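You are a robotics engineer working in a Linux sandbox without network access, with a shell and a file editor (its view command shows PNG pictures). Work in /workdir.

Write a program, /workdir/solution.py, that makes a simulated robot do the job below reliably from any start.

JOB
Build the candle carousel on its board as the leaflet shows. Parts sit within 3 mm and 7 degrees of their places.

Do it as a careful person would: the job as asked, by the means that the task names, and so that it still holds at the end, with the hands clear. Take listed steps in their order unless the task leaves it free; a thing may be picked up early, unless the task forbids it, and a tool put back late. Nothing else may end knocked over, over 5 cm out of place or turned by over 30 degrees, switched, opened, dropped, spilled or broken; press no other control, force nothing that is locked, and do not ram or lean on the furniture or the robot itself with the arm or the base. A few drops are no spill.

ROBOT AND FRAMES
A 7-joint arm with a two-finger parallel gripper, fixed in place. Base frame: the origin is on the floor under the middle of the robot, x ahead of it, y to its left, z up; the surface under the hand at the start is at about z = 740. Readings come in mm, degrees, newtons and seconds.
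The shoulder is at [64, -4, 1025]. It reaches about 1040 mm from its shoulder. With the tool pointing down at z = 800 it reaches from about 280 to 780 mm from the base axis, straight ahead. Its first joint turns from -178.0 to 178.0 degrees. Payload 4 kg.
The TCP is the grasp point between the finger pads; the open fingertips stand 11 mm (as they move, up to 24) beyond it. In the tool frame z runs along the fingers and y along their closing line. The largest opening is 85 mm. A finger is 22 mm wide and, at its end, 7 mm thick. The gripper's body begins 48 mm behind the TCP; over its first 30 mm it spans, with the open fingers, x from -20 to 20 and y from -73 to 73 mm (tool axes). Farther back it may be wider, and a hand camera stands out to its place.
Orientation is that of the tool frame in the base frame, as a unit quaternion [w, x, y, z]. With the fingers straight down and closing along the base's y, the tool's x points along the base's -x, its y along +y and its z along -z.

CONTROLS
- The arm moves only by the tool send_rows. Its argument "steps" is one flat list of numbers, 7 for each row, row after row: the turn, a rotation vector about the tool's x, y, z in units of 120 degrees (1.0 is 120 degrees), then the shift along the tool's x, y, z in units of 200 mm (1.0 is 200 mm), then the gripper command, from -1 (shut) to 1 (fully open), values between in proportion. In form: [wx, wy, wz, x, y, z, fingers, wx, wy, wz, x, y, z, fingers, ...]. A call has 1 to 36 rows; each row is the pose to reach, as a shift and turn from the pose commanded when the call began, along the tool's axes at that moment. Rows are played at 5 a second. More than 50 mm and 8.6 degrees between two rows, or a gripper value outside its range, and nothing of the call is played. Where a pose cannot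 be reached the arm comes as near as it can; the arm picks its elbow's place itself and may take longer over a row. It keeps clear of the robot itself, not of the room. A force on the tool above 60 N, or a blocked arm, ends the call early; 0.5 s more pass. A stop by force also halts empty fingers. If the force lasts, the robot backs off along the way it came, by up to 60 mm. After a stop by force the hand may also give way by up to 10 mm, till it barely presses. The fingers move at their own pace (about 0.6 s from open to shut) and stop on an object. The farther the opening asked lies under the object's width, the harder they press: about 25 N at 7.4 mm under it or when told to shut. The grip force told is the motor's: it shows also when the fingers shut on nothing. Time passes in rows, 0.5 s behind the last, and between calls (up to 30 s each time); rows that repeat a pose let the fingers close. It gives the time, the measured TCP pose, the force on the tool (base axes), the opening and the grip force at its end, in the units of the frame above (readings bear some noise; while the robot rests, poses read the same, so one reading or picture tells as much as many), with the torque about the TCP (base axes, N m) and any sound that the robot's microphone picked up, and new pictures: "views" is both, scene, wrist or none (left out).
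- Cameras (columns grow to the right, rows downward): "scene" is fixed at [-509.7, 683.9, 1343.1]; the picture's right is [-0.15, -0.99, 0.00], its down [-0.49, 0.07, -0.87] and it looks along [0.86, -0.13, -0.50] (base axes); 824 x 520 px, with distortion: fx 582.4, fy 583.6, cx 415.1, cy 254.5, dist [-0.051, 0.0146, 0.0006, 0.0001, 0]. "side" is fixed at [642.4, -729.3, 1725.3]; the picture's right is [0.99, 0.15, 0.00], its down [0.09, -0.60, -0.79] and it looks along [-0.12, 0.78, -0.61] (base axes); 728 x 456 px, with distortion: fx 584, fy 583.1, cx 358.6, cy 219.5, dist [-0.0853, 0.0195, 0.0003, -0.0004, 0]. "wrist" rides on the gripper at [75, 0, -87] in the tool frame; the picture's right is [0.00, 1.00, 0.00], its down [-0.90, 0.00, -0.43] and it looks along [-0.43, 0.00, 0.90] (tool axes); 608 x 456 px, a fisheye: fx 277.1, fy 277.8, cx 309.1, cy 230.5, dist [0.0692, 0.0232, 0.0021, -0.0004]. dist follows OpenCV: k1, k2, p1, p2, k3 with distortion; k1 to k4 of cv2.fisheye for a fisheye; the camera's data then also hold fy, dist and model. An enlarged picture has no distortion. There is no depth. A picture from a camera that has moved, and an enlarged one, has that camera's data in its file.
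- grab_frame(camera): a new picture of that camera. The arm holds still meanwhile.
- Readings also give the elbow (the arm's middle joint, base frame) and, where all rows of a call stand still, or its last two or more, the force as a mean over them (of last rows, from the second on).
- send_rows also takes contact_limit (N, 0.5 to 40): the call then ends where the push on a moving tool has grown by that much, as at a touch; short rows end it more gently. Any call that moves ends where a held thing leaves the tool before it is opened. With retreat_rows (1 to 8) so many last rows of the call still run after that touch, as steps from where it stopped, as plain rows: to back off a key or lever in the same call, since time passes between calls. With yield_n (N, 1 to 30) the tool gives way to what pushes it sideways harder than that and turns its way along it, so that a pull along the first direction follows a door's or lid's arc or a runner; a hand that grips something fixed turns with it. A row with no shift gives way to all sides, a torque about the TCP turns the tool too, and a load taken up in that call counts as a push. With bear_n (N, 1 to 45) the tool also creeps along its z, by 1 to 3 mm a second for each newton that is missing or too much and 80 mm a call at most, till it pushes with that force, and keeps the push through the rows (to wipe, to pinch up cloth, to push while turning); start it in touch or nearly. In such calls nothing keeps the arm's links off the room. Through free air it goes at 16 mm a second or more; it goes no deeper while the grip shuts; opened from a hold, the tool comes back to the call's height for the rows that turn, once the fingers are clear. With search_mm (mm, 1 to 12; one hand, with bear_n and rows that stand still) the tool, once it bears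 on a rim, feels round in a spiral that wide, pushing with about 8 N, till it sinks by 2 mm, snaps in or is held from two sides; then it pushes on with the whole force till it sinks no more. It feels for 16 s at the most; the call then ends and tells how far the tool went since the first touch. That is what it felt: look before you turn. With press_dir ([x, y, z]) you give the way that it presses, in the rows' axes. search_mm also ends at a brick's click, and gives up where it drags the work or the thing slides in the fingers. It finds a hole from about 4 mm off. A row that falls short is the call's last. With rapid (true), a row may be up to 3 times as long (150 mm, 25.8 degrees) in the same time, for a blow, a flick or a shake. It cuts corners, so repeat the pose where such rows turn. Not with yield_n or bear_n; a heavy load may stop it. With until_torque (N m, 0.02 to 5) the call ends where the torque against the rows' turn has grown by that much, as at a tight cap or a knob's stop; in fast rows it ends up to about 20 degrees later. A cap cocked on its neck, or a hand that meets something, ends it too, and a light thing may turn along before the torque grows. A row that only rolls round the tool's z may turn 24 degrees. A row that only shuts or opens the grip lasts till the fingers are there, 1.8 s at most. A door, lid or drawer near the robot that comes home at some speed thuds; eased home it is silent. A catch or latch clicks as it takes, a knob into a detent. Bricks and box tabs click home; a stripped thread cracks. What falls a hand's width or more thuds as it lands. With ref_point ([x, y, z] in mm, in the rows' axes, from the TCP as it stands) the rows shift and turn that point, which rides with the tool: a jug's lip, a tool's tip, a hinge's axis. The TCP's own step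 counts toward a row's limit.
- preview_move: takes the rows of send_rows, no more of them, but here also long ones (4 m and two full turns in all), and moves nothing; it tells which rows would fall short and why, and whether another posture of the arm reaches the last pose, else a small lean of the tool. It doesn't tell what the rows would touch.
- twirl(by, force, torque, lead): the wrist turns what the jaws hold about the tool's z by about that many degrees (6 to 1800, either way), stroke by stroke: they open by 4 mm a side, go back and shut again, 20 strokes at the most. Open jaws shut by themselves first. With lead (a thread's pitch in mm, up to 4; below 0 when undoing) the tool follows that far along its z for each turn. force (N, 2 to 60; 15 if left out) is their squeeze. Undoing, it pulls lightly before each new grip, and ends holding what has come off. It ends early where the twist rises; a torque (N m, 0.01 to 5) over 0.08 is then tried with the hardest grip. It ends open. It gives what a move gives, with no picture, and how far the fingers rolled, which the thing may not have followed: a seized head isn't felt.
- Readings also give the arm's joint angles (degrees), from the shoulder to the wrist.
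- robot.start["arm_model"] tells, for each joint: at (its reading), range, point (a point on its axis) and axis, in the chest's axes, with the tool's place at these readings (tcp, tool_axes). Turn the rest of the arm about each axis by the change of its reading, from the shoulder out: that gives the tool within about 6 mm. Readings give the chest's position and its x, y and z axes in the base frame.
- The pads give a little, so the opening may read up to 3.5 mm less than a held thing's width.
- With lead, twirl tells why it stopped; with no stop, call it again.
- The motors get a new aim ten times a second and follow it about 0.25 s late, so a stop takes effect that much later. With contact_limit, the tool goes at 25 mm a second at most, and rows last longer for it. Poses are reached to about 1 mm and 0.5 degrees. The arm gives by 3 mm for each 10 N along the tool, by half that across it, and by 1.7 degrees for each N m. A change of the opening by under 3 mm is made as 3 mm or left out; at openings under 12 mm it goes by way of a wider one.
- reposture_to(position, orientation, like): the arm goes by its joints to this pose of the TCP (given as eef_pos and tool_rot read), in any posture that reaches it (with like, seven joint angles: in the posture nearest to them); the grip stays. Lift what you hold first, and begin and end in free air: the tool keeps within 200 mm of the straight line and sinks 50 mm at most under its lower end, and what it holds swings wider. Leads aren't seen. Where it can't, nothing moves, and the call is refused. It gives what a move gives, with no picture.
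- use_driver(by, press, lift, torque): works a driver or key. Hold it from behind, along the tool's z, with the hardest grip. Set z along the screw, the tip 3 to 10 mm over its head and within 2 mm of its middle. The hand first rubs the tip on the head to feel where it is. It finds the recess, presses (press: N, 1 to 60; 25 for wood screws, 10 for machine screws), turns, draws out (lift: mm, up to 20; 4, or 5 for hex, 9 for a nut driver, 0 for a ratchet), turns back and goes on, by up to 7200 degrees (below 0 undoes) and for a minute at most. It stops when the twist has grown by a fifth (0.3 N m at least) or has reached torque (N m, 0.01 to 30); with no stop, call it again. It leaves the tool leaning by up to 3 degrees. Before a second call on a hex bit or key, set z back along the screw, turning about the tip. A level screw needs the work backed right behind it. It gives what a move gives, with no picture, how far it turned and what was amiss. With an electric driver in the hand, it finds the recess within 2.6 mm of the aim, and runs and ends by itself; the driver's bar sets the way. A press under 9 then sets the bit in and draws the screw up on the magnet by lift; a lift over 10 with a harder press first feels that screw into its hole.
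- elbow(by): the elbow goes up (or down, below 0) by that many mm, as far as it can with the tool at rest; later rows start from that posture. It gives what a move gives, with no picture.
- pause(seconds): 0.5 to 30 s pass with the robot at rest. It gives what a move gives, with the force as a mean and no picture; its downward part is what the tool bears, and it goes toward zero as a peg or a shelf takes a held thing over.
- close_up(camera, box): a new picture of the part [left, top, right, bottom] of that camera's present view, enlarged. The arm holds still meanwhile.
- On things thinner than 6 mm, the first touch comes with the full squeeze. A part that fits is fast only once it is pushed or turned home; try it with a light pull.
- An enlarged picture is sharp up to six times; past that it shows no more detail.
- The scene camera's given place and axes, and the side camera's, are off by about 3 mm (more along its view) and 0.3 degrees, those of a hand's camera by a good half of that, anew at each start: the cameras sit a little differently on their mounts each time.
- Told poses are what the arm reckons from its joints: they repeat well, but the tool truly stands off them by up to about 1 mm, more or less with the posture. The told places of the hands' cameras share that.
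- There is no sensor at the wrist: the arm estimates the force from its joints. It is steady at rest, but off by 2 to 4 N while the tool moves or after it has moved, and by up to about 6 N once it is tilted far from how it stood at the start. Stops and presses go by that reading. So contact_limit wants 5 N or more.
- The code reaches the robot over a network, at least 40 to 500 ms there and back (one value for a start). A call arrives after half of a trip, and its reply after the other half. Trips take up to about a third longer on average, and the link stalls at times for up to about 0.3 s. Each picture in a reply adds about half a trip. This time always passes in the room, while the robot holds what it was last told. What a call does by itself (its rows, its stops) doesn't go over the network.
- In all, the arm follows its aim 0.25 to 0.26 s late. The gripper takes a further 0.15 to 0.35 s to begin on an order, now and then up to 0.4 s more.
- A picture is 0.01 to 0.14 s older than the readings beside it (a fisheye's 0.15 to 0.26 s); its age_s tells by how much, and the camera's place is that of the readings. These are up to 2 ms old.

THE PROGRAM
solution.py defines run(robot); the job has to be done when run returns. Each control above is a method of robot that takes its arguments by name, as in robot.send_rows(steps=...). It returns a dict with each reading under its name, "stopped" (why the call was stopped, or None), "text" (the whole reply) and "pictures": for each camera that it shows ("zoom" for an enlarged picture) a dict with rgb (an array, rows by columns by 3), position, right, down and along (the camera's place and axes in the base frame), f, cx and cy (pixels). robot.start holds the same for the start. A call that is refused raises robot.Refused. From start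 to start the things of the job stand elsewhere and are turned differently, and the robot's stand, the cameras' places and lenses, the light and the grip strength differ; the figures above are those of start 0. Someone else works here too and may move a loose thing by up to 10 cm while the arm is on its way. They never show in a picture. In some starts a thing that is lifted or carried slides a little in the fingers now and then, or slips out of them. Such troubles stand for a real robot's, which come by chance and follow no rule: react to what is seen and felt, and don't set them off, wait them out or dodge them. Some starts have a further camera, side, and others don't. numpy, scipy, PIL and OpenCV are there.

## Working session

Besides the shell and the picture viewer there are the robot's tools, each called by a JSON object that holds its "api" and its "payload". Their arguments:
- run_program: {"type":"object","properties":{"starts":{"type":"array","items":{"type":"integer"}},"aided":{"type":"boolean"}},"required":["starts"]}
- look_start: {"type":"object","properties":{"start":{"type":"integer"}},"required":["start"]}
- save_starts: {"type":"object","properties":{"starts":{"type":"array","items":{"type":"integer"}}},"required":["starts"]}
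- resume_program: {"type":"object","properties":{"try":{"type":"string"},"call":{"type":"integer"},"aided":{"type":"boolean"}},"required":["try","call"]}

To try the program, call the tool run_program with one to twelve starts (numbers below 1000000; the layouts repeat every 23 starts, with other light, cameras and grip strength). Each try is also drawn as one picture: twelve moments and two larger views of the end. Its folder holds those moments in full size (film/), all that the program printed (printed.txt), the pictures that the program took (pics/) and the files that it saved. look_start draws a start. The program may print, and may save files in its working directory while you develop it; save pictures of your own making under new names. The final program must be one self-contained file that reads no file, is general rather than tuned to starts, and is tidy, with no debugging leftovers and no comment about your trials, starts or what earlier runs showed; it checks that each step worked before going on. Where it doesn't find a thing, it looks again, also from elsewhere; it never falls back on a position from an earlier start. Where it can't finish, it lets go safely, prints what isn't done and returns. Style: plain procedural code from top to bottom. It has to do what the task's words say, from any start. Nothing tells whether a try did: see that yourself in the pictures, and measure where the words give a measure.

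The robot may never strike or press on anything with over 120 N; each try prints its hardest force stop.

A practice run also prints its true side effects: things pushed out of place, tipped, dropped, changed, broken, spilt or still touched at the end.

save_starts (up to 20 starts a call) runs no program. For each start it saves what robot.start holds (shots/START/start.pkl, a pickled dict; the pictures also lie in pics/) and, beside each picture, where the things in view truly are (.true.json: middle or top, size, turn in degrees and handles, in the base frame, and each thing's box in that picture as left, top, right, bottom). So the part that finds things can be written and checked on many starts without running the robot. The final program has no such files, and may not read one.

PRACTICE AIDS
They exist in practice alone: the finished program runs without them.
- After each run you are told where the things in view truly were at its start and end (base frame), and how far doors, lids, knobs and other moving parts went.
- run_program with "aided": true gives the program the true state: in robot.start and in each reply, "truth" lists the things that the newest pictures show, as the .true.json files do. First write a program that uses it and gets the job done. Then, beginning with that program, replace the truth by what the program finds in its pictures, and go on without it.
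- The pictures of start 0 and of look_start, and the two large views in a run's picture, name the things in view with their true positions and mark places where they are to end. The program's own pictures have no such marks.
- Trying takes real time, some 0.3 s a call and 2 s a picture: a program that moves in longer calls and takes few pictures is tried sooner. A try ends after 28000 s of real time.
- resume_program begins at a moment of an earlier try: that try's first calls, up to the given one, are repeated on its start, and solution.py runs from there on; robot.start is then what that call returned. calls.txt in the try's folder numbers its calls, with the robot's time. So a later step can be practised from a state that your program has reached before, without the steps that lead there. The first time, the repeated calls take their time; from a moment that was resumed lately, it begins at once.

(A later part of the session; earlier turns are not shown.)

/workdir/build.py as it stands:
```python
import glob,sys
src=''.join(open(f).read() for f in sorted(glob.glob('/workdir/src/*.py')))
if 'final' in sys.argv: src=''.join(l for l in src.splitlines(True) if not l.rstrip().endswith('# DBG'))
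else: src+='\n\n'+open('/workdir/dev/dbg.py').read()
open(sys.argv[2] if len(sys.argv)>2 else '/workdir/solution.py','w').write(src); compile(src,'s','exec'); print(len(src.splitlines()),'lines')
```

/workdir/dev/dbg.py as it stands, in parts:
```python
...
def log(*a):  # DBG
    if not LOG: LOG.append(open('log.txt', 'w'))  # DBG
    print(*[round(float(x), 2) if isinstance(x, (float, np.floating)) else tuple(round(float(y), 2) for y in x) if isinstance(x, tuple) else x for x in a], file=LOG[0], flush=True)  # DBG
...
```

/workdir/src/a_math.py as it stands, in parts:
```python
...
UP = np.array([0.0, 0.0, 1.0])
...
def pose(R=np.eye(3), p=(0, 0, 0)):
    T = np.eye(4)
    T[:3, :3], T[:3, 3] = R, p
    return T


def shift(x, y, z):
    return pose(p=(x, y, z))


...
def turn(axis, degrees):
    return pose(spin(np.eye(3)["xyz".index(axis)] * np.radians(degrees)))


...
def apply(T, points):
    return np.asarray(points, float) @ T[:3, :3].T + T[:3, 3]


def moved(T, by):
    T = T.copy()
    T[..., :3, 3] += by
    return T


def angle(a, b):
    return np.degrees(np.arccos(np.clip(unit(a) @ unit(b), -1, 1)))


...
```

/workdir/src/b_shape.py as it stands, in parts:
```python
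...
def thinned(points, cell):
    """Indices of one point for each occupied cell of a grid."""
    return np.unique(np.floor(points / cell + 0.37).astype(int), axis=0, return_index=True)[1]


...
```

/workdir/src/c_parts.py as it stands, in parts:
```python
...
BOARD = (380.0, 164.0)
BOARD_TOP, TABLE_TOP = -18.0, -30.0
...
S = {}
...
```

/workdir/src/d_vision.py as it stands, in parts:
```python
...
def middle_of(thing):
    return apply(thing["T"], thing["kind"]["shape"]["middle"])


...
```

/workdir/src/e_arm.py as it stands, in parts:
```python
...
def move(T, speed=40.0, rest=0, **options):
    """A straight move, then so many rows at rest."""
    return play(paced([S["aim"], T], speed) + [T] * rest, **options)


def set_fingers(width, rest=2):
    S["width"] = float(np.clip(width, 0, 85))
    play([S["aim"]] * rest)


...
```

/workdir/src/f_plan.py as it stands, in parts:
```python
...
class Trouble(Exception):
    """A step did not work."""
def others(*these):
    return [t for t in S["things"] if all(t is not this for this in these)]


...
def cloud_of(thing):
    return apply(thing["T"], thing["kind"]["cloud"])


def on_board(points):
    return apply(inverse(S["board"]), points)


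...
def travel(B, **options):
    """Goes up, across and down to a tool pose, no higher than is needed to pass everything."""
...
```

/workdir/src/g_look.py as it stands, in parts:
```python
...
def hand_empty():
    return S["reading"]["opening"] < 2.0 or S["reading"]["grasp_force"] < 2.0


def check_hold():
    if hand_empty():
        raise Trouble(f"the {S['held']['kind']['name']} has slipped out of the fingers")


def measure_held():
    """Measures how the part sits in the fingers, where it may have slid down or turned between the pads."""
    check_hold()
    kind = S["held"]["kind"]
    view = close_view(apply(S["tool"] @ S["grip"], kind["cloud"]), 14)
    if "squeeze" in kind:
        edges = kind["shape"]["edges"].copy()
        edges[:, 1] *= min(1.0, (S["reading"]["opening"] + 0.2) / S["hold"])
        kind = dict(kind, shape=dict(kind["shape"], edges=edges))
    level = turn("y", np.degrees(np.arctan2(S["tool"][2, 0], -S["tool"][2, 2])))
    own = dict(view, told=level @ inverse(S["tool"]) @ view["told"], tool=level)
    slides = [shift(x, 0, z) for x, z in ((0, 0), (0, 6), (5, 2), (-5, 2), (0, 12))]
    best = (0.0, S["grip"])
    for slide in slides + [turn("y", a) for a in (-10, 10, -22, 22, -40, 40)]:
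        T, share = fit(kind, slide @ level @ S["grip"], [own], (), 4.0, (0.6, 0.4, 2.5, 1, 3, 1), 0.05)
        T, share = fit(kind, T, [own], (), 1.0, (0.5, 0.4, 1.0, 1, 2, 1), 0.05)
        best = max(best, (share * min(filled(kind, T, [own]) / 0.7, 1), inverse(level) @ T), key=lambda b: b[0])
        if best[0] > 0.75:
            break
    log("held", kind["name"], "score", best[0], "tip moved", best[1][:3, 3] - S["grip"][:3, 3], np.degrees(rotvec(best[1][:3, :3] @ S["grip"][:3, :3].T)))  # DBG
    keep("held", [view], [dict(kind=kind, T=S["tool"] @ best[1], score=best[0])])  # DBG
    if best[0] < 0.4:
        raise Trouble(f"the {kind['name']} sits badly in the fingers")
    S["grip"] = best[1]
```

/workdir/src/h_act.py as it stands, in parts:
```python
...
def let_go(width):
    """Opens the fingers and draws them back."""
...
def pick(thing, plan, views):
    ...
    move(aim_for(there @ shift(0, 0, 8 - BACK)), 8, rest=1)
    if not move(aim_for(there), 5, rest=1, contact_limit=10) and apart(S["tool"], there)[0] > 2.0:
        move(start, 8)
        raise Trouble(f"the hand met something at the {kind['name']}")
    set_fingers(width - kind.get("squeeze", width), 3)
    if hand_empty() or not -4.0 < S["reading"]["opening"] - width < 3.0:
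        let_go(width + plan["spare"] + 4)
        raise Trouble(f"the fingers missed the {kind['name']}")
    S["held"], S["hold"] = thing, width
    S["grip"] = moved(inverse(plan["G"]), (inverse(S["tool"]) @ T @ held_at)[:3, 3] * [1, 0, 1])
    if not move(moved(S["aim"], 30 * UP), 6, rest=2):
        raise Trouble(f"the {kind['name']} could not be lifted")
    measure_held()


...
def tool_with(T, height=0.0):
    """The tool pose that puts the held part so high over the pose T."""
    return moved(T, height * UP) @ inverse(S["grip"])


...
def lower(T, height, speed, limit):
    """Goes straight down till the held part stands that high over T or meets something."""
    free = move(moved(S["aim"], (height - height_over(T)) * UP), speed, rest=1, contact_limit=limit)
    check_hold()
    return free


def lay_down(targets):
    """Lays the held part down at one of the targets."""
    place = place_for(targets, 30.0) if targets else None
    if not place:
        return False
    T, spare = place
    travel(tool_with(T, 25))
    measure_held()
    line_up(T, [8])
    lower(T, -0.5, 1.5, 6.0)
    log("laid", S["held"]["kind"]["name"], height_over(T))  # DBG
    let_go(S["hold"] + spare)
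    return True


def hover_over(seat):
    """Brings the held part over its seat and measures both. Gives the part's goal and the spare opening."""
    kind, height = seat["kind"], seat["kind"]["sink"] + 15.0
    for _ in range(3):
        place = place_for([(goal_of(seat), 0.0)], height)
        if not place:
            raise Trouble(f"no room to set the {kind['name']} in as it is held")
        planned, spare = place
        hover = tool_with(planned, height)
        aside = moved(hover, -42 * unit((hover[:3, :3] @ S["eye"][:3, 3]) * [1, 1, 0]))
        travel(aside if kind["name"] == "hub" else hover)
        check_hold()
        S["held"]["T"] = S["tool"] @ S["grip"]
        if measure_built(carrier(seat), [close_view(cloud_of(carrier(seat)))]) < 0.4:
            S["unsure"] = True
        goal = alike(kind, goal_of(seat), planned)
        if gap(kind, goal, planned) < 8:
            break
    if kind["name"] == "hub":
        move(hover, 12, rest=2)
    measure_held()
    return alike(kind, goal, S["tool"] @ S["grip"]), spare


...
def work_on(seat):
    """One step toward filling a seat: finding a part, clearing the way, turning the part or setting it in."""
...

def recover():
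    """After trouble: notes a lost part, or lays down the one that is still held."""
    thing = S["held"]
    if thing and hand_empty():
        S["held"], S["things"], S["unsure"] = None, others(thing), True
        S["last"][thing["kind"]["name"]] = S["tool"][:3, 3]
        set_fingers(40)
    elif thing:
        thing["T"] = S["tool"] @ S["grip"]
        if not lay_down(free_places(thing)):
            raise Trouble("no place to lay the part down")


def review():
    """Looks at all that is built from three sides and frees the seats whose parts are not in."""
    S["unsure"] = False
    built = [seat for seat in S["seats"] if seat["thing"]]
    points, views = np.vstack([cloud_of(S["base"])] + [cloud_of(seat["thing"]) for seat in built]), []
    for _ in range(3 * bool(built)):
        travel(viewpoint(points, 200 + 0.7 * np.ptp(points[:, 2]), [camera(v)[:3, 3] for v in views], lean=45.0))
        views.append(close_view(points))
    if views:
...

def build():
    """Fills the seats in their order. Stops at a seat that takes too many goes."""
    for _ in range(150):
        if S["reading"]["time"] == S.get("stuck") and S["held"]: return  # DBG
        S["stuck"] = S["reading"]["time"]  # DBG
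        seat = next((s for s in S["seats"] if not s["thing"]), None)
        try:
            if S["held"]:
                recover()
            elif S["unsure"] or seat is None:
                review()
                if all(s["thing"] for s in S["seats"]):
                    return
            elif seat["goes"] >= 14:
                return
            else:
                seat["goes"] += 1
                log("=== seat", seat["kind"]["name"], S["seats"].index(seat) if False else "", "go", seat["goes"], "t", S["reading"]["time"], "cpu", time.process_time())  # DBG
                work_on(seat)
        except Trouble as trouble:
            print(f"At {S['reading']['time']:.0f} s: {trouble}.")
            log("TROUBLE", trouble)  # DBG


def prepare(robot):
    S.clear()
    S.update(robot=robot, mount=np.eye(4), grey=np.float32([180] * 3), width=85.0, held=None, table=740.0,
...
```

```bash
cd /workdir && cat > dev/ed.py <<'E'
def sub(p,a,b,n=1):
    p='/workdir/src/'+p+'.py' if '/' not in p else p
    s=open(p).read(); assert s.count(a)>=1,(p,a); assert n==0 or s.count(a)==n,('count',s.count(a),a); open(p,'w').write(s.replace(a,b))
def redo(p,name,text):
    import re
    p='/workdir/src/'+p+'.py'; s=open(p).read()
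    m=re.search(r'^def '+name+r'\(.*?(?=^\S|\Z)',s,re.S|re.M); m=re.search(r'^def '+name+r'\(.*?(?=\n\n\n|\n\Z)',s,re.S|re.M); assert m,name
    open(p,'w').write(s[:m.start()]+text.strip('\n')+s[m.end():])
E
python - <<'E'
exec(open('/workdir/dev/ed.py').read())
redo('f_plan','free_places','''
def free_places(thing, rests=None):
    """Steady poses (pose, cost) for a part on clear stretches of the board, in easy reach."""
    kind, B = thing["kind"], S["board"]
    taken = cKDTree(np.vstack([on_board(cloud_of(t))[::3, :2] for t in others(thing)]))
    spots = np.stack(np.meshgrid(np.arange(-350, 351, 14.0), np.arange(-140, 141, 14.0), [BOARD_TOP]), -1).reshape(-1, 3)
    bother = (np.abs(np.linalg.norm((apply(B, spots) - S["arm"]["shoulder"])[:, :2], axis=1) - 500) / 8
              + np.linalg.norm(spots - on_board(middle_of(thing)), axis=1) / 40)
    places = []
    for rest in rests or kind["rests"][kind["name"] == "tree":]:
        usual = min(angle(rest[2, :3], up) for up in kind["ups"]) < 20
        on_end = abs(rest[2, 2 * kind["round"]]) > 0.99 and kind["name"] in ("post", "beam", "vane")
        for yaw in [0] if kind["round"] and abs(rest[2, 2]) > 0.99 else range(0, 360, 45):
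            T = turn("z", yaw) @ rest @ shift(*-kind["shape"]["middle"])
            T = moved(T, -apply(T, kind["shape"]["corners"])[:, 2].min() * UP)
            points = apply(T, kind["cloud"])
            points = spots[:, None, :2] + points[thinned(points[:, :2], 12.0), :2]
            room = taken.query(points)[0].min(1) * (np.abs(points) < np.subtract(BOARD, 8)).all((1, 2))
            k = np.argmax(np.where(room > 10, np.minimum(room, 50) - bother, -np.inf))
            if room[k] > 10 and (rests or not on_end):
                places.append((B @ moved(T, spots[k]), 2.0 * (not usual) + max(0, 40 - room[k]) / 30))
    return places
''')
redo('h_act','recover','''
def recover():
    """After trouble: notes a lost part, or lays down the one that is still held."""
    thing = S["held"]
    if hand_empty():
        S["held"], S["things"], S["unsure"] = None, others(thing), True
        S["last"][thing["kind"]["name"]] = S["tool"][:3, 3]
        set_fingers(40)
        return
    thing["T"] = S["tool"] @ S["grip"]
    as_held = [pose(thing["T"][:3, :3])]
    if not (lay_down(free_places(thing) + [(S["came from"], 2.0)]) or lay_down(free_places(thing, as_held))):
        raise Trouble(f"no place to lay the {thing['kind']['name']} down")


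def give_up_hold():
    """Lowers what is held till it rests on something, and lets go."""
    move(moved(S["aim"], (TABLE_TOP + S["board"][2, 3] - S["tool"][2, 3]) * UP), 4, contact_limit=6)
    let_go(S["hold"] + 8)
    S["unsure"] = True
''')
sub('h_act','''    S["held"], S["hold"] = thing, width
''','''    S["held"], S["hold"], S["came from"] = thing, width, T
''')
sub('h_act','''    travel(tool_with(T, 25))
    measure_held()
''','''    travel(tool_with(T, 25))
    check_hold()
    measure_held()
''')
redo('h_act','build','''
def build():
    """Fills the seats in their order. Stops at a seat that takes too many goes."""
    failures = 0
    for _ in range(200):
        seat = next((s for s in S["seats"] if not s["thing"]), None)
        try:
            if S["held"]:
                recover() if failures < 3 or hand_empty() else give_up_hold()
            elif S["unsure"] or seat is None:
                review()
                if all(s["thing"] for s in S["seats"]):
                    return
            elif seat["goes"] >= 14:
                return
            else:
                seat["goes"] += 1
                log("=== seat", seat["kind"]["name"], "go", seat["goes"], "t", S["reading"]["time"], "cpu", time.process_time())  # DBG
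                work_on(seat)
        except Trouble as trouble:
            print(f"At {S['reading']['time']:.0f} s: {trouble}.")
            log("TROUBLE", trouble)  # DBG
            S["troubles"] = S.get("troubles", 0) + 1  # DBG
            if S["troubles"] >= MOST_TROUBLES: return  # DBG
        failures = failures + 1 if S["held"] else 0
''')
# measure_held returns verdict instead of raising
sub('g_look','''    if best[0] < 0.4:
        raise Trouble(f"the {kind['name']} sits badly in the fingers")
    S["grip"] = best[1]''','''    if best[0] > 0.4:
        S["grip"] = best[1]
    return best[0] > 0.4''')
sub('g_look','''    """Measures how the part sits in the fingers, where it may have slid down or turned between the pads."""''','''    """Measures how the part sits in the fingers, where it may have slid down or turned between the
    pads. False where that can't be made out."""''')
sub('h_act','''    check_hold()
    measure_held()
''','''    measure_held()
''')
sub('h_act','''        move(hover, 12, rest=2)
    measure_held()
''','''        move(hover, 12, rest=2)
    if not measure_held():
        raise Trouble(f"the {kind['name']} sits badly in the fingers")
''')
open('/workdir/dev/dbg.py','a').write('MOST_TROUBLES = 4  # DBG\n')
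E
python build.py
```

```text
1835 lines
```

{"api": "run_program", "payload": {"starts": [0,2,5,7]}}

```text
start 0: the program ran to its end; ended at 275 s after 118 calls; force stops 0; side effects: none; picture: runs/009_start0/film.png
truly, at the start (base frame, mm): carousel tealight middle [20.0, 592.0, 755.0], turned 35.0 degrees; carousel tealight middle [119.0, 520.0, 761.0], turned -148.0 degrees; carousel tealight middle [178.0, 492.0, 761.0], turned 131.0 degrees; carousel tealight middle [240.0, 417.0, 761.0], turned -67.0 degrees; carousel post middle [622.0, 396.0, 832.0], turned -45.0 degrees; carousel post middle [668.0, 350.0, 832.0], turned -45.0 degrees; carousel turntable middle [556.0, 130.0, 776.0], turned -70.0 degrees; little tree middle [749.0, 109.0, 751.0], turned 78.0 degrees; little tree middle [692.0, 484.0, 752.0], turned 138.0 degrees; little tree middle [675.0, 265.0, 770.0], turned -5.0 degrees; carousel beam middle [498.0, 251.0, 757.0], turned 45.0 degrees; carousel spindle middle [761.0, 321.0, 757.0], turned -158.0 degrees; carousel hub middle [295.0, 526.0, 778.0], turned 110.0 degrees; carousel vane middle [229.0, 740.0, 754.0], turned -18.0 degrees; carousel vane middle [168.0, 624.0, 763.0], turned 152.0 degrees; carousel vane middle [293.0, 680.0, 768.0], turned 45.0 degrees
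truly, at the end (base frame, mm): carousel tealight middle [19.0, 592.0, 755.0], turned 35.0 degrees; carousel tealight middle [350.0, 435.0, 773.0], turned 133.0 degrees; carousel tealight middle [420.0, 507.0, 773.0], turned 150.0 degrees; carousel tealight middle [491.0, 435.0, 773.0], turned -53.0 degrees; carousel post middle [622.0, 396.0, 832.0], turned -45.0 degrees; carousel post middle [668.0, 350.0, 832.0], turned -45.0 degrees; carousel turntable middle [556.0, 130.0, 776.0], turned -70.0 degrees; little tree middle [749.0, 109.0, 751.0], turned 78.0 degrees; little tree middle [692.0, 484.0, 752.0], turned 138.0 degrees; little tree middle [675.0, 265.0, 770.0], turned 2.0 degrees; carousel beam middle [498.0, 251.0, 757.0], turned 45.0 degrees; carousel spindle middle [761.0, 321.0, 757.0], turned -158.0 degrees; carousel hub middle [295.0, 526.0, 778.0], turned 110.0 degrees; carousel vane middle [229.0, 740.0, 754.0], turned -18.0 degrees; carousel vane middle [168.0, 624.0, 763.0], turned 152.0 degrees; carousel vane middle [293.0, 680.0, 768.0], turned 45.0 degrees
At 223 s: the tealight has moved.
At 241 s: the tealight has moved.
At 258 s: the tealight has moved.
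At 275 s: the tealight has moved.
Not done: tealight, turntable, tree, tree, tree, post, post, beam, spindle, hub, vane, vane, vane, vane, vane, vane

start 2: the program ran to its end; ended at 601 s after 275 calls; force stops 0; side effects: carousel tree2 is still touched; picture: runs/009_start2/film.png
truly, at the start (base frame, mm): carousel tealight middle [280.0, 483.0, 756.0], turned 61.0 degrees; carousel tealight middle [635.0, 423.0, 755.0], turned 9.0 degrees; carousel tealight middle [309.0, 274.0, 761.0], turned 105.0 degrees; carousel tealight middle [307.0, 154.0, 761.0], turned -88.0 degrees; carousel post middle [570.0, -60.0, 832.0], turned -90.0 degrees; carousel post middle [570.0, -125.0, 832.0], turned -90.0 degrees; carousel turntable middle [431.0, -248.0, 776.0], turned -89.0 degrees; little tree middle [649.0, -210.0, 777.0], turned 118.0 degrees; little tree middle [338.0, -331.0, 751.0], turned -156.0 degrees; little tree middle [308.0, -197.0, 789.0], turned 86.0 degrees; carousel beam middle [343.0, -78.0, 757.0], turned -170.0 degrees; carousel spindle middle [522.0, -234.0, 769.0], turned 62.0 degrees; carousel hub middle [406.0, 266.0, 778.0], turned -153.0 degrees; carousel vane middle [538.0, 465.0, 768.0], turned 0.0 degrees; carousel vane middle [538.0, 419.0, 768.0], turned 0.0 degrees; carousel vane middle [433.0, 467.0, 755.0], turned 80.0 degrees
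truly, at the end (base frame, mm): carousel tealight middle [505.0, 160.0, 773.0], turned -48.0 degrees; carousel tealight middle [406.0, 160.0, 773.0], turned -87.0 degrees; carousel tealight middle [505.0, 60.0, 773.0], turned 101.0 degrees; carousel tealight middle [405.0, 60.0, 773.0], turned -110.0 degrees; carousel post middle [570.0, -60.0, 832.0], turned -90.0 degrees; carousel post middle [570.0, -125.0, 832.0], turned -90.0 degrees; carousel turntable middle [455.0, 110.0, 782.0], turned 30.0 degrees; little tree middle [471.0, 137.0, 813.0], turned 171.0 degrees; little tree middle [471.0, 83.0, 813.0], turned -87.0 degrees; little tree middle [429.0, 111.0, 843.0], turned 78.0 degrees; carousel beam middle [343.0, -78.0, 757.0], turned -169.0 degrees; carousel spindle middle [523.0, -232.0, 769.0], turned 63.0 degrees; carousel hub middle [406.0, 266.0, 778.0], turned -152.0 degrees; carousel vane middle [538.0, 465.0, 768.0], turned 0.0 degrees; carousel vane middle [538.0, 419.0, 768.0], turned 0.0 degrees; carousel vane middle [433.0, 467.0, 755.0], turned 80.0 degrees
At 217 s: the tealight sits badly in the fingers.
At 491 s: the tree sits badly in the fingers.
At 552 s: the tree sits badly in the fingers.
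At 600 s: the tree sits badly in the fingers.
Not done: tree, post, post, beam, spindle, hub, vane, vane, vane, vane, vane, vane

start 5: the program ran to its end; ended at 505 s after 260 calls; force stops 0; side effects: carousel tree0 is still touched; picture: runs/009_start5/film.png
truly, at the start (base frame, mm): carousel tealight middle [385.0, 264.0, 761.0], turned -62.0 degrees; carousel tealight middle [277.0, 326.0, 755.0], turned -117.0 degrees; carousel tealight middle [319.0, -15.0, 761.0], turned -33.0 degrees; carousel tealight middle [352.0, 169.0, 761.0], turned -145.0 degrees; carousel post middle [570.0, -210.0, 832.0], turned -90.0 degrees; carousel post middle [570.0, -275.0, 832.0], turned -90.0 degrees; carousel turntable middle [354.0, -309.0, 776.0], turned 138.0 degrees; little tree middle [515.0, -367.0, 789.0], turned 155.0 degrees; little tree middle [613.0, -207.0, 789.0], turned 16.0 degrees; little tree middle [434.0, -312.0, 768.0], turned 111.0 degrees; carousel beam middle [380.0, -225.0, 757.0], turned 0.0 degrees; carousel spindle middle [461.0, -411.0, 764.0], turned 94.0 degrees; carousel hub middle [429.0, 187.0, 778.0], turned -169.0 degrees; carousel vane middle [538.0, 315.0, 768.0], turned 0.0 degrees; carousel vane middle [538.0, 269.0, 768.0], turned 0.0 degrees; carousel vane middle [538.0, 223.0, 768.0], turned 0.0 degrees
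truly, at the end (base frame, mm): carousel tealight middle [505.0, 10.0, 773.0], turned -62.0 degrees; carousel tealight middle [405.0, -89.0, 773.0], turned 92.0 degrees; carousel tealight middle [405.0, 11.0, 773.0], turned -49.0 degrees; carousel tealight middle [505.0, -89.0, 773.0], turned 145.0 degrees; carousel post middle [570.0, -210.0, 832.0], turned -90.0 degrees; carousel post middle [570.0, -275.0, 832.0], turned -90.0 degrees; carousel turntable middle [455.0, -40.0, 782.0], turned 152.0 degrees; little tree middle [426.0, -41.0, 838.0], turned 179.0 degrees; little tree middle [470.0, -12.0, 813.0], turned 70.0 degrees; little tree middle [471.0, -66.0, 813.0], turned -132.0 degrees; carousel beam middle [380.0, -225.0, 757.0], turned 0.0 degrees; carousel spindle middle [461.0, -411.0, 764.0], turned 94.0 degrees; carousel hub middle [429.0, 187.0, 778.0], turned -169.0 degrees; carousel vane middle [538.0, 315.0, 768.0], turned 0.0 degrees; carousel vane middle [538.0, 269.0, 768.0], turned 0.0 degrees; carousel vane middle [538.0, 223.0, 768.0], turned 0.0 degrees
At 244 s: the tealight does not sit right.
At 425 s: the tree sits badly in the fingers.
At 464 s: the tree sits badly in the fingers.
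At 505 s: the tree sits badly in the fingers.
Not done: tree, post, post, beam, spindle, hub, vane, vane, vane, vane, vane, vane

start 7: the program ran to its end; ended at 415 s after 197 calls; force stops 0; side effects: carousel tree0 is still touched; picture: runs/009_start7/film.png
truly, at the start (base frame, mm): carousel tealight middle [147.0, 522.0, 761.0], turned -146.0 degrees; carousel tealight middle [217.0, 477.0, 761.0], turned 172.0 degrees; carousel tealight middle [341.0, 401.0, 761.0], turned 48.0 degrees; carousel tealight middle [268.0, 267.0, 756.0], turned -137.0 degrees; carousel post middle [657.0, 290.0, 832.0], turned -45.0 degrees; carousel post middle [703.0, 244.0, 832.0], turned -45.0 degrees; carousel turntable middle [642.0, 17.0, 776.0], turned 105.0 degrees; little tree middle [844.0, 273.0, 752.0], turned -61.0 degrees; little tree middle [800.0, 169.0, 789.0], turned 55.0 degrees; little tree middle [542.0, 207.0, 789.0], turned 47.0 degrees; carousel beam middle [534.0, 145.0, 757.0], turned 45.0 degrees; carousel spindle middle [589.0, 267.0, 769.0], turned -169.0 degrees; carousel hub middle [250.0, 392.0, 778.0], turned 146.0 degrees; carousel vane middle [263.0, 639.0, 768.0], turned 45.0 degrees; carousel vane middle [296.0, 606.0, 768.0], turned 45.0 degrees; carousel vane middle [328.0, 574.0, 768.0], turned 45.0 degrees
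truly, at the end (base frame, mm): carousel tealight middle [527.0, 329.0, 773.0], turned 135.0 degrees; carousel tealight middle [457.0, 400.0, 773.0], turned 103.0 degrees; carousel tealight middle [386.0, 329.0, 773.0], turned -15.0 degrees; carousel tealight middle [456.0, 258.0, 773.0], turned 150.0 degrees; carousel post middle [658.0, 290.0, 832.0], turned -45.0 degrees; carousel post middle [703.0, 244.0, 832.0], turned -45.0 degrees; carousel turntable middle [456.0, 329.0, 782.0], turned -165.0 degrees; little tree middle [485.0, 320.0, 838.0], turned 88.0 degrees; little tree middle [800.0, 169.0, 789.0], turned 55.0 degrees; little tree middle [542.0, 207.0, 789.0], turned 47.0 degrees; carousel beam middle [534.0, 145.0, 757.0], turned 45.0 degrees; carousel spindle middle [587.0, 267.0, 769.0], turned -168.0 degrees; carousel hub middle [250.0, 392.0, 778.0], turned 146.0 degrees; carousel vane middle [263.0, 639.0, 768.0], turned 45.0 degrees; carousel vane middle [296.0, 606.0, 768.0], turned 45.0 degrees; carousel vane middle [329.0, 574.0, 768.0], turned 45.0 degrees
At 179 s: the fingers missed the tealight.
At 185 s: the tealight is not where it was seen.
At 242 s: the tealight sits badly in the fingers.
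At 415 s: the tree sits badly in the fingers.
Not done: tree, tree, tree, post, post, beam, spindle, hub, vane, vane, vane, vane, vane, vane
```

```bash
cd /workdir && cat > dev/lg <<'E'
#!/bin/bash
# lg RUN [pattern]: filtered log with kept indices joined on
awk '/^   kept/{printf " #%s", $2; next} /^reading|aim error|^   try|^travel|^found|lined up/{next} {printf "\n%s", $0}' /workdir/runs/$1/log.txt | sed 's/  */ /g; s/\[ /[/g' | cut -c1-190
E
chmod +x dev/lg; dev/lg 009_start0 | tail -12; echo; dev/lg 009_start7 | sed -n '18,200p' | grep -v "^built\|^seated\|^insert"
```

```text
last look tealight painted 0.98 share 0.25 moved 0.7 #24
TROUBLE the tealight has moved
=== seat tealight go 3 t 240.8 cpu 42.29
inspect tealight [-399.59 -178.28 -13.41] tilt 44.73 score 0.76 0.81 moved 0.69 #25
plan tealight 1.99 (1.14, 0.54, 0.31) spare 10.0 tilts 29.73 14.99 tcp in part [1.67 0. 34.54]
last look tealight painted 0.27 share 0.09 moved 0.34 #26
TROUBLE the tealight has moved
=== seat tealight go 4 t 257.9 cpu 43.31
inspect tealight [-399.28 -178.44 -13.49] tilt 44.38 score 0.75 0.81 moved 0.69 #27
plan tealight 1.98 (1.14, 0.53, 0.31) spare 10.0 tilts 29.38 14.99 tcp in part [1.67 0. 34.54]
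last look tealight painted 0.3 share 0.09 moved 0.44 #28
TROUBLE the tealight has moved

held tealight score 0.89 tip moved [-0.14 1.08 0.64] [0.59 -0.43 0. ] #13
=== seat tealight go 1 t 158.2 cpu 37.99
inspect tealight [-131.55 -30.6 -8.19] tilt 0.37 score 0.91 0.93 moved 4.27 #15
plan tealight 0.92 (0.71, 0.11, 0.09) spare 10.0 tilts 0.37 0.02 tcp in part [-0. 0. 32.91]
last look tealight painted 0.91 share 0.91 moved 0.17 #16
TROUBLE the fingers missed the tealight
=== seat tealight go 2 t 179.1 cpu 38.95
inspect tealight [-131.11 -29.15 -7.82] tilt 0.2 score 0.0 0.04 moved 1.61 #17 #18
TROUBLE the tealight is not where it was seen
=== seat tealight go 3 t 184.8 cpu 39.6
inspect tealight [-110.11 -125.18 -8.51] tilt 0.3 score 0.91 0.93 moved 1.51 #19
plan tealight 0.9 (0.71, 0.09, 0.09) spare 10.0 tilts 0.3 0.02 tcp in part [-0. 0. 32.91]
last look tealight painted 0.9 share 0.91 moved 0.34 #20
held tealight score 0.91 tip moved [-0.24 -0.06 0.44] [0.33 -0.35 0.01] #21
held tealight score 0.9 tip moved [-0.2 0.84 -0.27] [0.39 -0.65 0.01] #23
=== seat tealight go 1 t 219.1 cpu 40.8
inspect tealight [-88.5 -177.92 -13.75] tilt 25.63 score 0.9 0.92 moved 1.3 #25
plan tealight 2.26 (1.33, 0.13, 0.8) spare 10.0 tilts 8.22 29.99 tcp in part [-8.52 0. 33.76]
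last look tealight painted 0.89 share 0.9 moved 0.34 #26
held tealight score 0.17 tip moved [0.02 -0.09 0.13] [0.11 0.11 -0.06] #27
held tealight score 0.24 tip moved [-3.02 -0.03 4.8 ] [0.07 -0.67 -0.04] #29
TROUBLE the tealight sits badly in the fingers
held tealight score 0.29 tip moved [-3.12 -0.04 5.02] [-0.04 -7.24 0.02] #30
laid tealight 0.34
=== seat tealight go 2 t 257.6 cpu 43.87
inspect tealight [-279.32 -70.39 -8.47] tilt 0.23 score 0.91 0.93 moved 0.59 #31
plan tealight 0.83 (0.71, 0.0, 0.11) spare 10.0 tilts 0.23 0.02 tcp in part [-0. 0. 32.91]
last look tealight painted 0.89 share 0.91 moved 0.4 #32
held tealight score 0.91 tip moved [-0.11 -0.45 0.48] [0.42 0.26 0. ] #33
held tealight score 0.91 tip moved [-0.02 0.77 -0.36] [0.4 -0.33 0. ] #35
=== seat turntable go 1 t 290.4 cpu 45.01
inspect turntable [353.1 -89.16 7.25] tilt 4.15 score 0.97 0.98 moved 1.18 #37
plan turntable 0.37 (0.26, 0.04, 0.07) spare 10.0 tilts 4.15 0.02 tcp in part [-0. -0. 50.42]
last look turntable painted 0.94 share 0.97 moved 0.61 #38
held turntable score 0.95 tip moved [-0.1 0.87 0.5 ] [0.37 0.16 -0.17] #39
held turntable score 0.84 tip moved [0. -1.71 -0.69] [0.29 0.14 0.06] #41
=== seat tree go 1 t 330.7 cpu 49.94
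inspect tree [313.92 235.14 -17.55] tilt 96.47 score 0.87 0.87 moved 2.5 #44
plan tree 5.66 (1.01, 0.35, 4.3) spare 10.0 tilts 23.53 23.54 tcp in part [19.12 0. 31.23]
last look tree painted 1.0 share 0.87 moved 0.24 #45
held tree score 0.73 tip moved [-0.21 0.18 0.85] [-0.21 0.03 0.32] #46
held tree score 0.71 tip moved [-0.02 0.68 0.01] [0.04 0.12 -0.1 ] #47
laid tree -0.2
=== seat tree go 2 t 376.2 cpu 55.17
inspect tree [-279.59 -70.39 -5.96] tilt 96.34 score 0.89 0.88 moved 2.07 #48
plan tree 3.71 (1.01, 1.61, 1.1) spare 10.0 tilts 51.34 45.21 tcp in part [-16.45 0. 45.88]
last look tree painted 0.99 share 0.86 moved 0.88 #49
held tree score 0.76 tip moved [-0.18 -0.38 -0.35] [-0.26 0.03 0.22] #50
held tree score 0.39 tip moved [-3.43 -0.16 2.84] [0.48 0.9 -0.48] #52
TROUBLE the tree sits badly in the fingers
```

```bash
cd /workdir && python dev/show.py 009_start0 25 26 009_start7 17 27 50 52 c=4 f=0.75; grep -A22 "kept 16 " runs/009_start7/log.txt | grep "^reading" | cut -c1-200; tail -5 runs/009_start7/calls.txt | cut -c1-200
```

```text
reading 170.9 [341.1 399.7 822.1] [0.9, -1.2, 0.8] 47.6 0.1 [57.5, 39.1, 4.6, 95.3, -4.4, 46.2, -47.6] None []
reading 173.6 [340.3 400.2 785.3] [0.2, -2.6, 2.3] 47.6 0.1 [57.3, 42.8, 4.2, 96.7, -4.7, 41.1, -47.4] None []
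reading 175.2 [340.3 400.2 785.4] [0.2, -2.6, 2.2] 35.6 0.0 [57.3, 42.7, 4.2, 96.7, -4.7, 41.1, -47.4] None []
reading 176.9 [340.3 400.3 785.4] [0.2, -2.6, 2.1] 51.5 0.1 [57.3, 42.7, 4.2, 96.7, -4.7, 41.1, -47.4] None []
reading 179.1 [340.5 400.7 830.4] [1.1, -2.4, -2.7] 51.5 0.1 [57.6, 38.3, 4.6, 94.8, -4.2, 47.4, -47.8] None []
reading 181.2 [304.5 399.7 859.9] [0.1, -1.1, 0.0] 51.5 0.0 [54.5, 36.5, 1.4, 92.4, -9.7, 56.8, -47.4] None []
reading 184.8 [302.1 413.  858.3] [1.0, -2.0, 1.9] 51.5 0.0 [66.4, 52.4, -0.4, 66.2, 11.4, 87.7, -28.7] None []
193 412.5 s send_rows
194 413.7 s elbow
195 414.7 s send_rows
196 414.9 s close_up
197 415.2 s close_up
```

View /workdir/v/s.png

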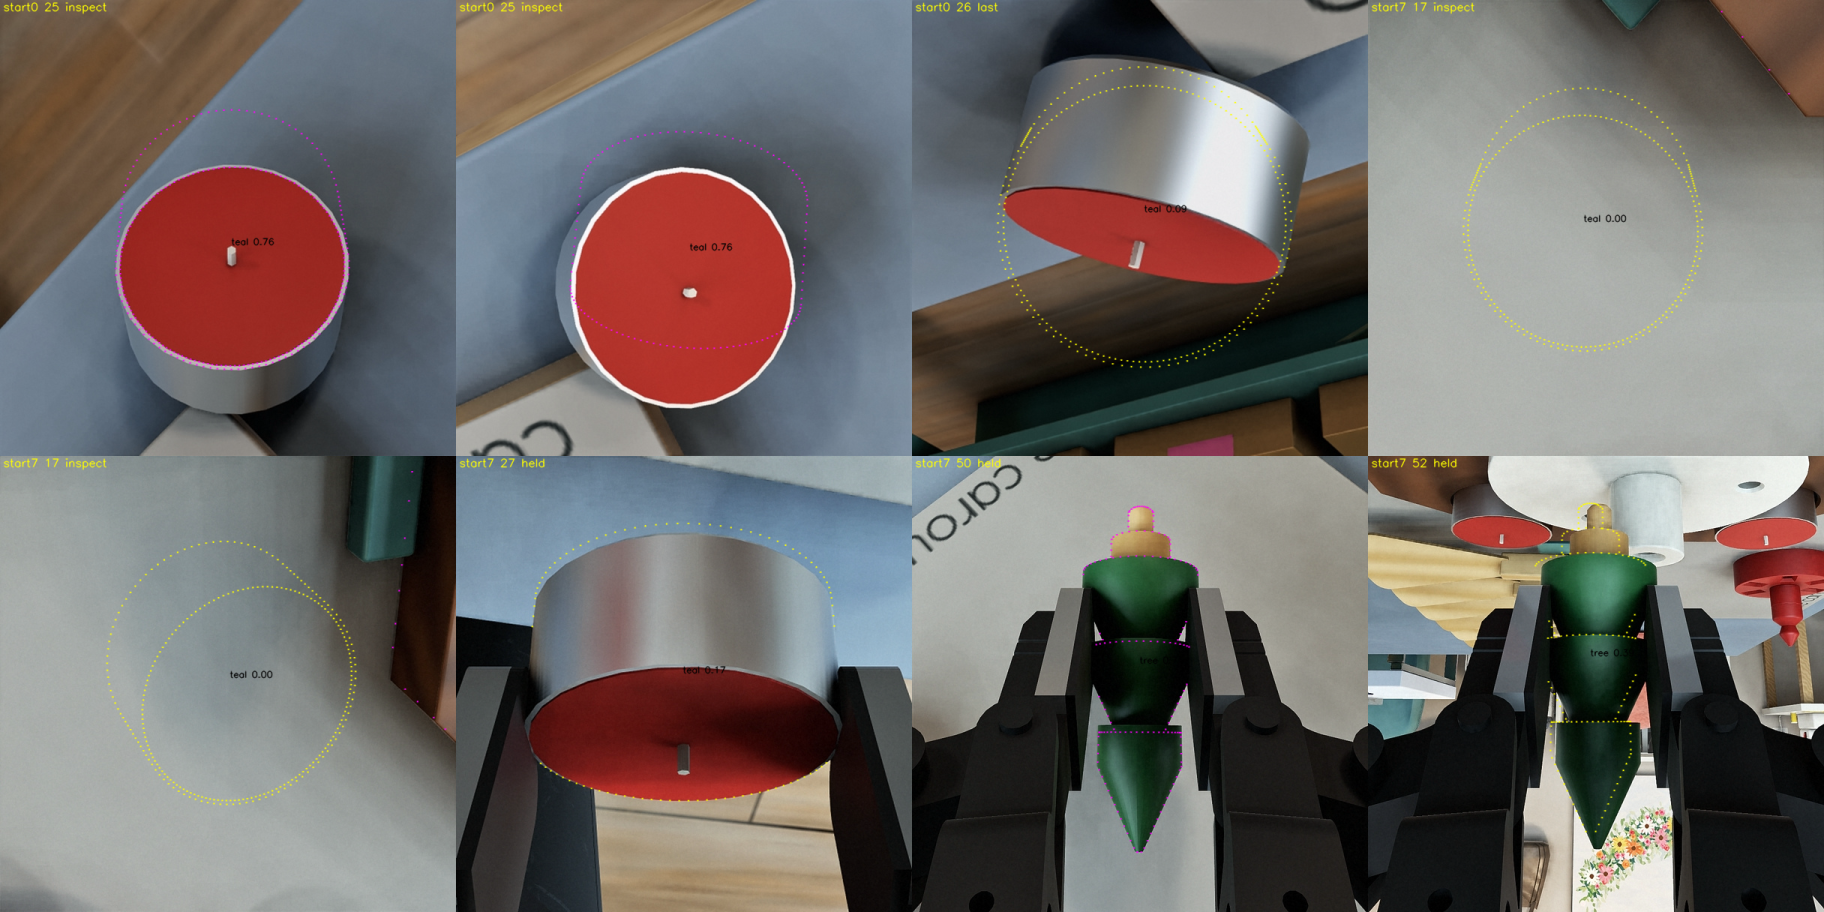

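```bash
cd /workdir && for s in 2 5; do dev/lg 009_start$s | grep -A7 -B3 "held tealight score 0.[0-4]\|seated tealight score 0.[0-4]" | head -14; echo; dev/lg 009_start$s | sed -n '/seat turntable/,$p' | grep -v "^last\|^inspect\|^===" | cut -c1-150 | head -42; echo ======; done
```

```text
inspect tealight [-313.11 179.82 -13.94] tilt 22.92 score 0.91 0.93 moved 3.77 #15
plan tealight 2.41 (1.33, 0.31, 0.77) spare 10.0 tilts 7.08 29.98 tcp in part [-8.52 0. 33.76]
last look tealight painted 0.92 share 0.9 moved 0.04 #16
held tealight score 0.2 tip moved [-4.09 0.07 5.76] [-0.14 -0.59 0.08] #17
built base share 0.64 moved [-0.08 -0.21 0.01] [-0. -0. -0.04] yaw 0.02 at [-0.08 -0.41 0.02] tilt 0.02 #18
held tealight score 0.22 tip moved [-5.9 -0.04 0.69] [-0.33 -9.04 0.16] #19
TROUBLE the tealight sits badly in the fingers
held tealight score 0.08 tip moved [3.79 0.04 -5.06] [-0.01 10.8 0.01] #20
laid tealight -0.01
=== seat tealight go 2 t 232.9 cpu 38.45
inspect tealight [-293.07 -97.93 -8.57] tilt 0.28 score 0.91 0.93 moved 0.98 #21
plan tealight 0.98 (0.71, 0.01, 0.26) spare 10.0 tilts 0.28 0.02 tcp in part [-0. 0. 32.91]
last look tealight painted 0.91 share 0.91 moved 0.1 #22
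held tealight score 0.9 tip moved [-0.33 -0.79 0.26] [-0.19 -0.17 -0.01] #23

plan turntable 0.4 (0.26, 0.05, 0.09) spare 10.0 tilts 2.38 0.02 tcp in part [-0. -0. 50.42]
held turntable score 0.94 tip moved [-0.43 0.26 0.51] [0.1 -0.15 -0.06] #35
built base share 0.9 moved [0.53 0.02 -0. ] [-0. -0. 0.02] yaw -0.18 at [-0.5 0.27 0.02] tilt 0.02 #36
held turntable score 0.94 tip moved [1.02 -0.78 -0.53] [0.08 -0.12 -0.12] #37
insert turntable (0.0, 0.0) height -0.02 force [-1.1, -0.9, 7.5] side [0.66 0.62]
built turntable share 0.92 moved [0.12 0.81 0.04] [-0.02 -0.01 0.36] yaw 33.18 at [-1.32 0.39 -9.94] tilt 0.05 #38
seated turntable score 0.96 off 0.91 [-0.71 0.59 0.21] tilt 0.08 yaw 0.21 #39
plan tree 4.64 (1.01, 2.58, 1.05) spare 10.0 tilts 51.94 44.97 tcp in part [-16.45 0. 45.88]
held tree score 0.74 tip moved [0.08 -0.49 -0.12] [0.01 0.17 0.02] #42
built turntable share 0.93 moved [0.1 -2.08 -0.44] [-0. -0. 1.64] yaw 31.71 at [0.77 0.49 -10.37] tilt 0.19 #43
held tree score 0.63 tip moved [-0.5 1.24 -0.36] [-0.08 -0.29 0.09] #44
insert tree (0.0, 0.0) height -1.59 force [-2.7, -2.6, 7.0] side [0.19 -0.16]
seated tree score 0.85 off 0.84 [-1.76 0.89 -0.51] tilt 2.56 yaw 0.08 #45
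plan tree 0.85 (0.76, 0.0, 0.1) spare 10.0 tilts 0.25 0.19 tcp in part [-0. 0. 55.59]
held tree score 0.38 tip moved [-1.08 -0.44 0.7 ] [0.08 -1.78 0. ] #48
built turntable share 0.95 moved [0.34 1.76 0.07] [0.09 -0.05 -0.06] yaw 30.82 at [-0.99 0.83 -10.31] tilt 0.09 #49
held tree score 0.5 tip moved [-0.31 -0.6 1.46] [0.52 -0.78 0.01] #50
insert tree (0.0, 0.0) height -2.42 force [-0.2, -0.4, 6.1] side [0.86 0.42]
seated tree score 0.7 off 0.85 [-0.62 -0.37 0.54] tilt 0.31 yaw -0.12 #51
plan tree 1.09 (0.76, 0.33, 0.0) spare 10.0 tilts 0.14 0.09 tcp in part [-0. 0. 55.59]
held tree score 0.6 tip moved [-0.61 -0.65 -0.6 ] [1.04 -0.85 0.01] #54
built turntable share 0.89 moved [-0.66 -0.51 0.22] [-0.01 0.15 1.37] yaw 10.91 at [-0.48 0.18 -10.08] tilt 0.46 #55
built turntable share 0.94 moved [0.03 -0.01 0.11] [0. -0.01 0.19] yaw 32.14 at [-0.47 0.2 -9.98] tilt 0.47 #56
built turntable share 0.9 moved [0.09 -0.01 0.07] [0.01 -0.08 -0.85] yaw 11.25 at [-0.46 0.3 -9.91] tilt 0.3 #57
held tree score 0.37 tip moved [-0.42 -0.78 1.26] [0.52 -0.81 0.01] #58
TROUBLE the tree sits badly in the fingers
held tree score 0.75 tip moved [0.33 0.73 1.21] [-0.01 0.85 -0. ] #59
laid tree -0.5
plan tree 1.17 (0.76, 0.33, 0.08) spare 10.0 tilts 0.16 0.3 tcp in part [-0. 0. 55.59]
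held tree score 0.58 tip moved [-0.24 -0.04 -0.14] [0.61 -0.37 0. ] #62
built turntable share 0.94 moved [-0.01 0.08 0.05] [0.01 -0.05 0.73] yaw 32.99 at [-0.54 0.28 -9.86] tilt 0.18 #63
built turntable share 0.9 moved [0.23 -0.32 0.01] [-0.02 -0.03 -0.78] yaw 11.32 at [-0.23 0.51 -9.85] tilt 0.13 #64
built turntable share 0.91 moved [-0.33 0.25 0.15] [-0.08 0.09 -2.7 ] yaw 11.43 at [-0.47 0.18 -9.71] tilt 0.46 #65
held tree score 0.34 tip moved [-0.84 -0.8 0.63] [0.41 -1.27 0.01] #66
TROUBLE the tree sits badly in the fingers
held tree score 0.6 tip moved [0. 0.24 0.27] [0.09 -0.15 0. ] #67
laid tree -0.23
plan tree 1.16 (0.76, 0.32, 0.08) spare 10.0 tilts 0.07 0.46 tcp in part [-0. 0. 55.59]
held tree score 0.48 tip moved [-1.72 0.15 6.82] [0.3 4. -0.02] #70
built turntable share 0.94 moved [0.26 -0.08 0.06] [0.05 -0.09 -0.8 ] yaw 31.7 at [-0.39 0.44 -9.64] tilt 0.13 #71
built turntable share 0.94 moved [-0.15 -0.06 -0.02] [-0.01 -0.08 -0.7 ] yaw 26.28 at [-0.33 0.29 -9.67] tilt 0.11 #72
held tree score 0.37 tip moved [-1.3 -0.49 0.69] [0.4 -2.1 -0.02] #73
======

plan turntable 0.63 (0.36, 0.15, 0.12) spare 10.0 tilts 4.66 14.99 tcp in part [1.21 -4.53 54.5 ]
held turntable score 0.89 tip moved [-0.17 0.41 0.24] [-1.07 0.04 0.15] #37
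built base share 0.89 moved [0.1 -0.08 -0.01] [0. -0. -0.11] yaw -0.12 at [-0.19 0.78 -0.02] tilt 0.02 #38
held turntable score 0.89 tip moved [-0.32 -0.05 -0.53] [-0.02 -0.01 -0.13] #39
insert turntable (0.0, 0.0) height -0.13 force [-1.2, -0.8, 7.4] side [-0.03 -0.12]
built turntable share 0.97 moved [0.16 -0.05 -0.13] [0. -0. -2.94] yaw 29.64 at [-0.13 0.94 -10.15] tilt 0.16 #40
seated turntable score 0.95 off 0.44 [-0.06 -0.07 -0.43] tilt 0.04 yaw -0.26 #41
plan tree 2.77 (0.76, 0.96, 1.05) spare 10.0 tilts 36.8 44.99 tcp in part [-12.92 0. 49.42]
held tree score 0.7 tip moved [0.21 0.51 -0.81] [-0.01 0.22 0.01] #44
built turntable share 0.96 moved [-1.37 2.1 -0.3 ] [-0.05 -0.01 -0.03] yaw 29.68 at [-2.23 -0.43 -10.45] tilt 0.18 #45
held tree score 0.58 tip moved [-1.25 0.46 -0.99] [0.01 -0.24 0.01] #46
insert tree (0.0, 0.0) height -1.84 force [0.8, -2.8, 5.8] side [0.93 -1.33]
seated tree score 0.77 off 2.06 [3.03 -0.24 -1.36] tilt 3.86 yaw 0.28 #47
plan tree 1.08 (0.76, 0.15, 0.17) spare 10.0 tilts 14.71 14.83 tcp in part [-4.53 0. 53.4 ]
held tree score 0.46 tip moved [-0.58 -0.19 0.29] [-0.19 -0.98 0.05] #50
built turntable share 0.94 moved [0.88 -0.56 0.06] [0.12 0.02 -0.49] yaw 32.51 at [-1.67 0.45 -10.39] tilt 0.62 #51
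held tree score 0.55 tip moved [-0.1 1.04 -0.53] [-0.58 -0.02 0.14] #52
insert tree (0.0, 0.0) height -1.99 force [-1.4, 0.1, 5.8] side [0.76 -0.11]
seated tree score 0.8 off 0.71 [-0.58 -0.78 0.09] tilt 1.0 yaw -0.01 #53
plan tree 0.78 (0.76, 0.01, 0.01) spare 10.0 tilts 0.19 0.62 tcp in part [-0. 0. 55.59]
held tree score 0.51 tip moved [-0.59 -0.21 2.03] [-0.12 -0.34 -0. ] #56
built turntable share 0.95 moved [-0.46 -1.55 0.16] [-0.09 0.11 0.47] yaw 34.84 at [-0.12 -0. -10.23] tilt 0.51 #57
held tree score 0.31 tip moved [-0.29 0.66 0.11] [-0.75 -0.5 -0.01] #58
TROUBLE the tree sits badly in the fingers
held tree score 0.7 tip moved [0.95 0.31 -1.28] [-1.24 1.33 0.01] #59
laid tree -1.04
plan tree 0.78 (0.76, 0.02, 0.01) spare 10.0 tilts 0.63 0.51 tcp in part [-0. 0. 55.59]
held tree score 0.71 tip moved [0.48 -0.36 0.43] [-0.95 0.59 -0. ] #62
built turntable share 0.96 moved [0.26 -0.31 0.07] [0.01 0.01 -0.11] yaw 31.39 at [0.19 0.26 -10.16] tilt 0.45 #63
held tree score 0.37 tip moved [-0.44 1.09 1.49] [-1. -0.99 -0. ] #64
TROUBLE the tree sits badly in the fingers
held tree score 0.7 tip moved [-0.05 0.32 0.51] [0.01 0.46 -0.01] #65
laid tree -0.32
plan tree 0.79 (0.76, 0.02, 0.01) spare 10.0 tilts 0.19 0.45 tcp in part [-0. 0. 55.59]
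held tree score 0.56 tip moved [-1.79 -0.33 1.54] [0.16 -2.03 0. ] #68
built turntable share 0.98 moved [-0.18 0.22 0.02] [-0.05 -0.08 0.01] yaw 31.38 at [-0.03 0.08 -10.14] tilt 0.28 #69
held tree score 0.39 tip moved [0.71 0.41 0.36] [-0.47 0.92 -0.01] #70
TROUBLE the tree sits badly in the fingers
======
```

```bash
cd /workdir && python dev/show.py 009_start5 58 58r 62 009_start2 55 70 66 c=3 f=0.9
```

```text
(no output)
```

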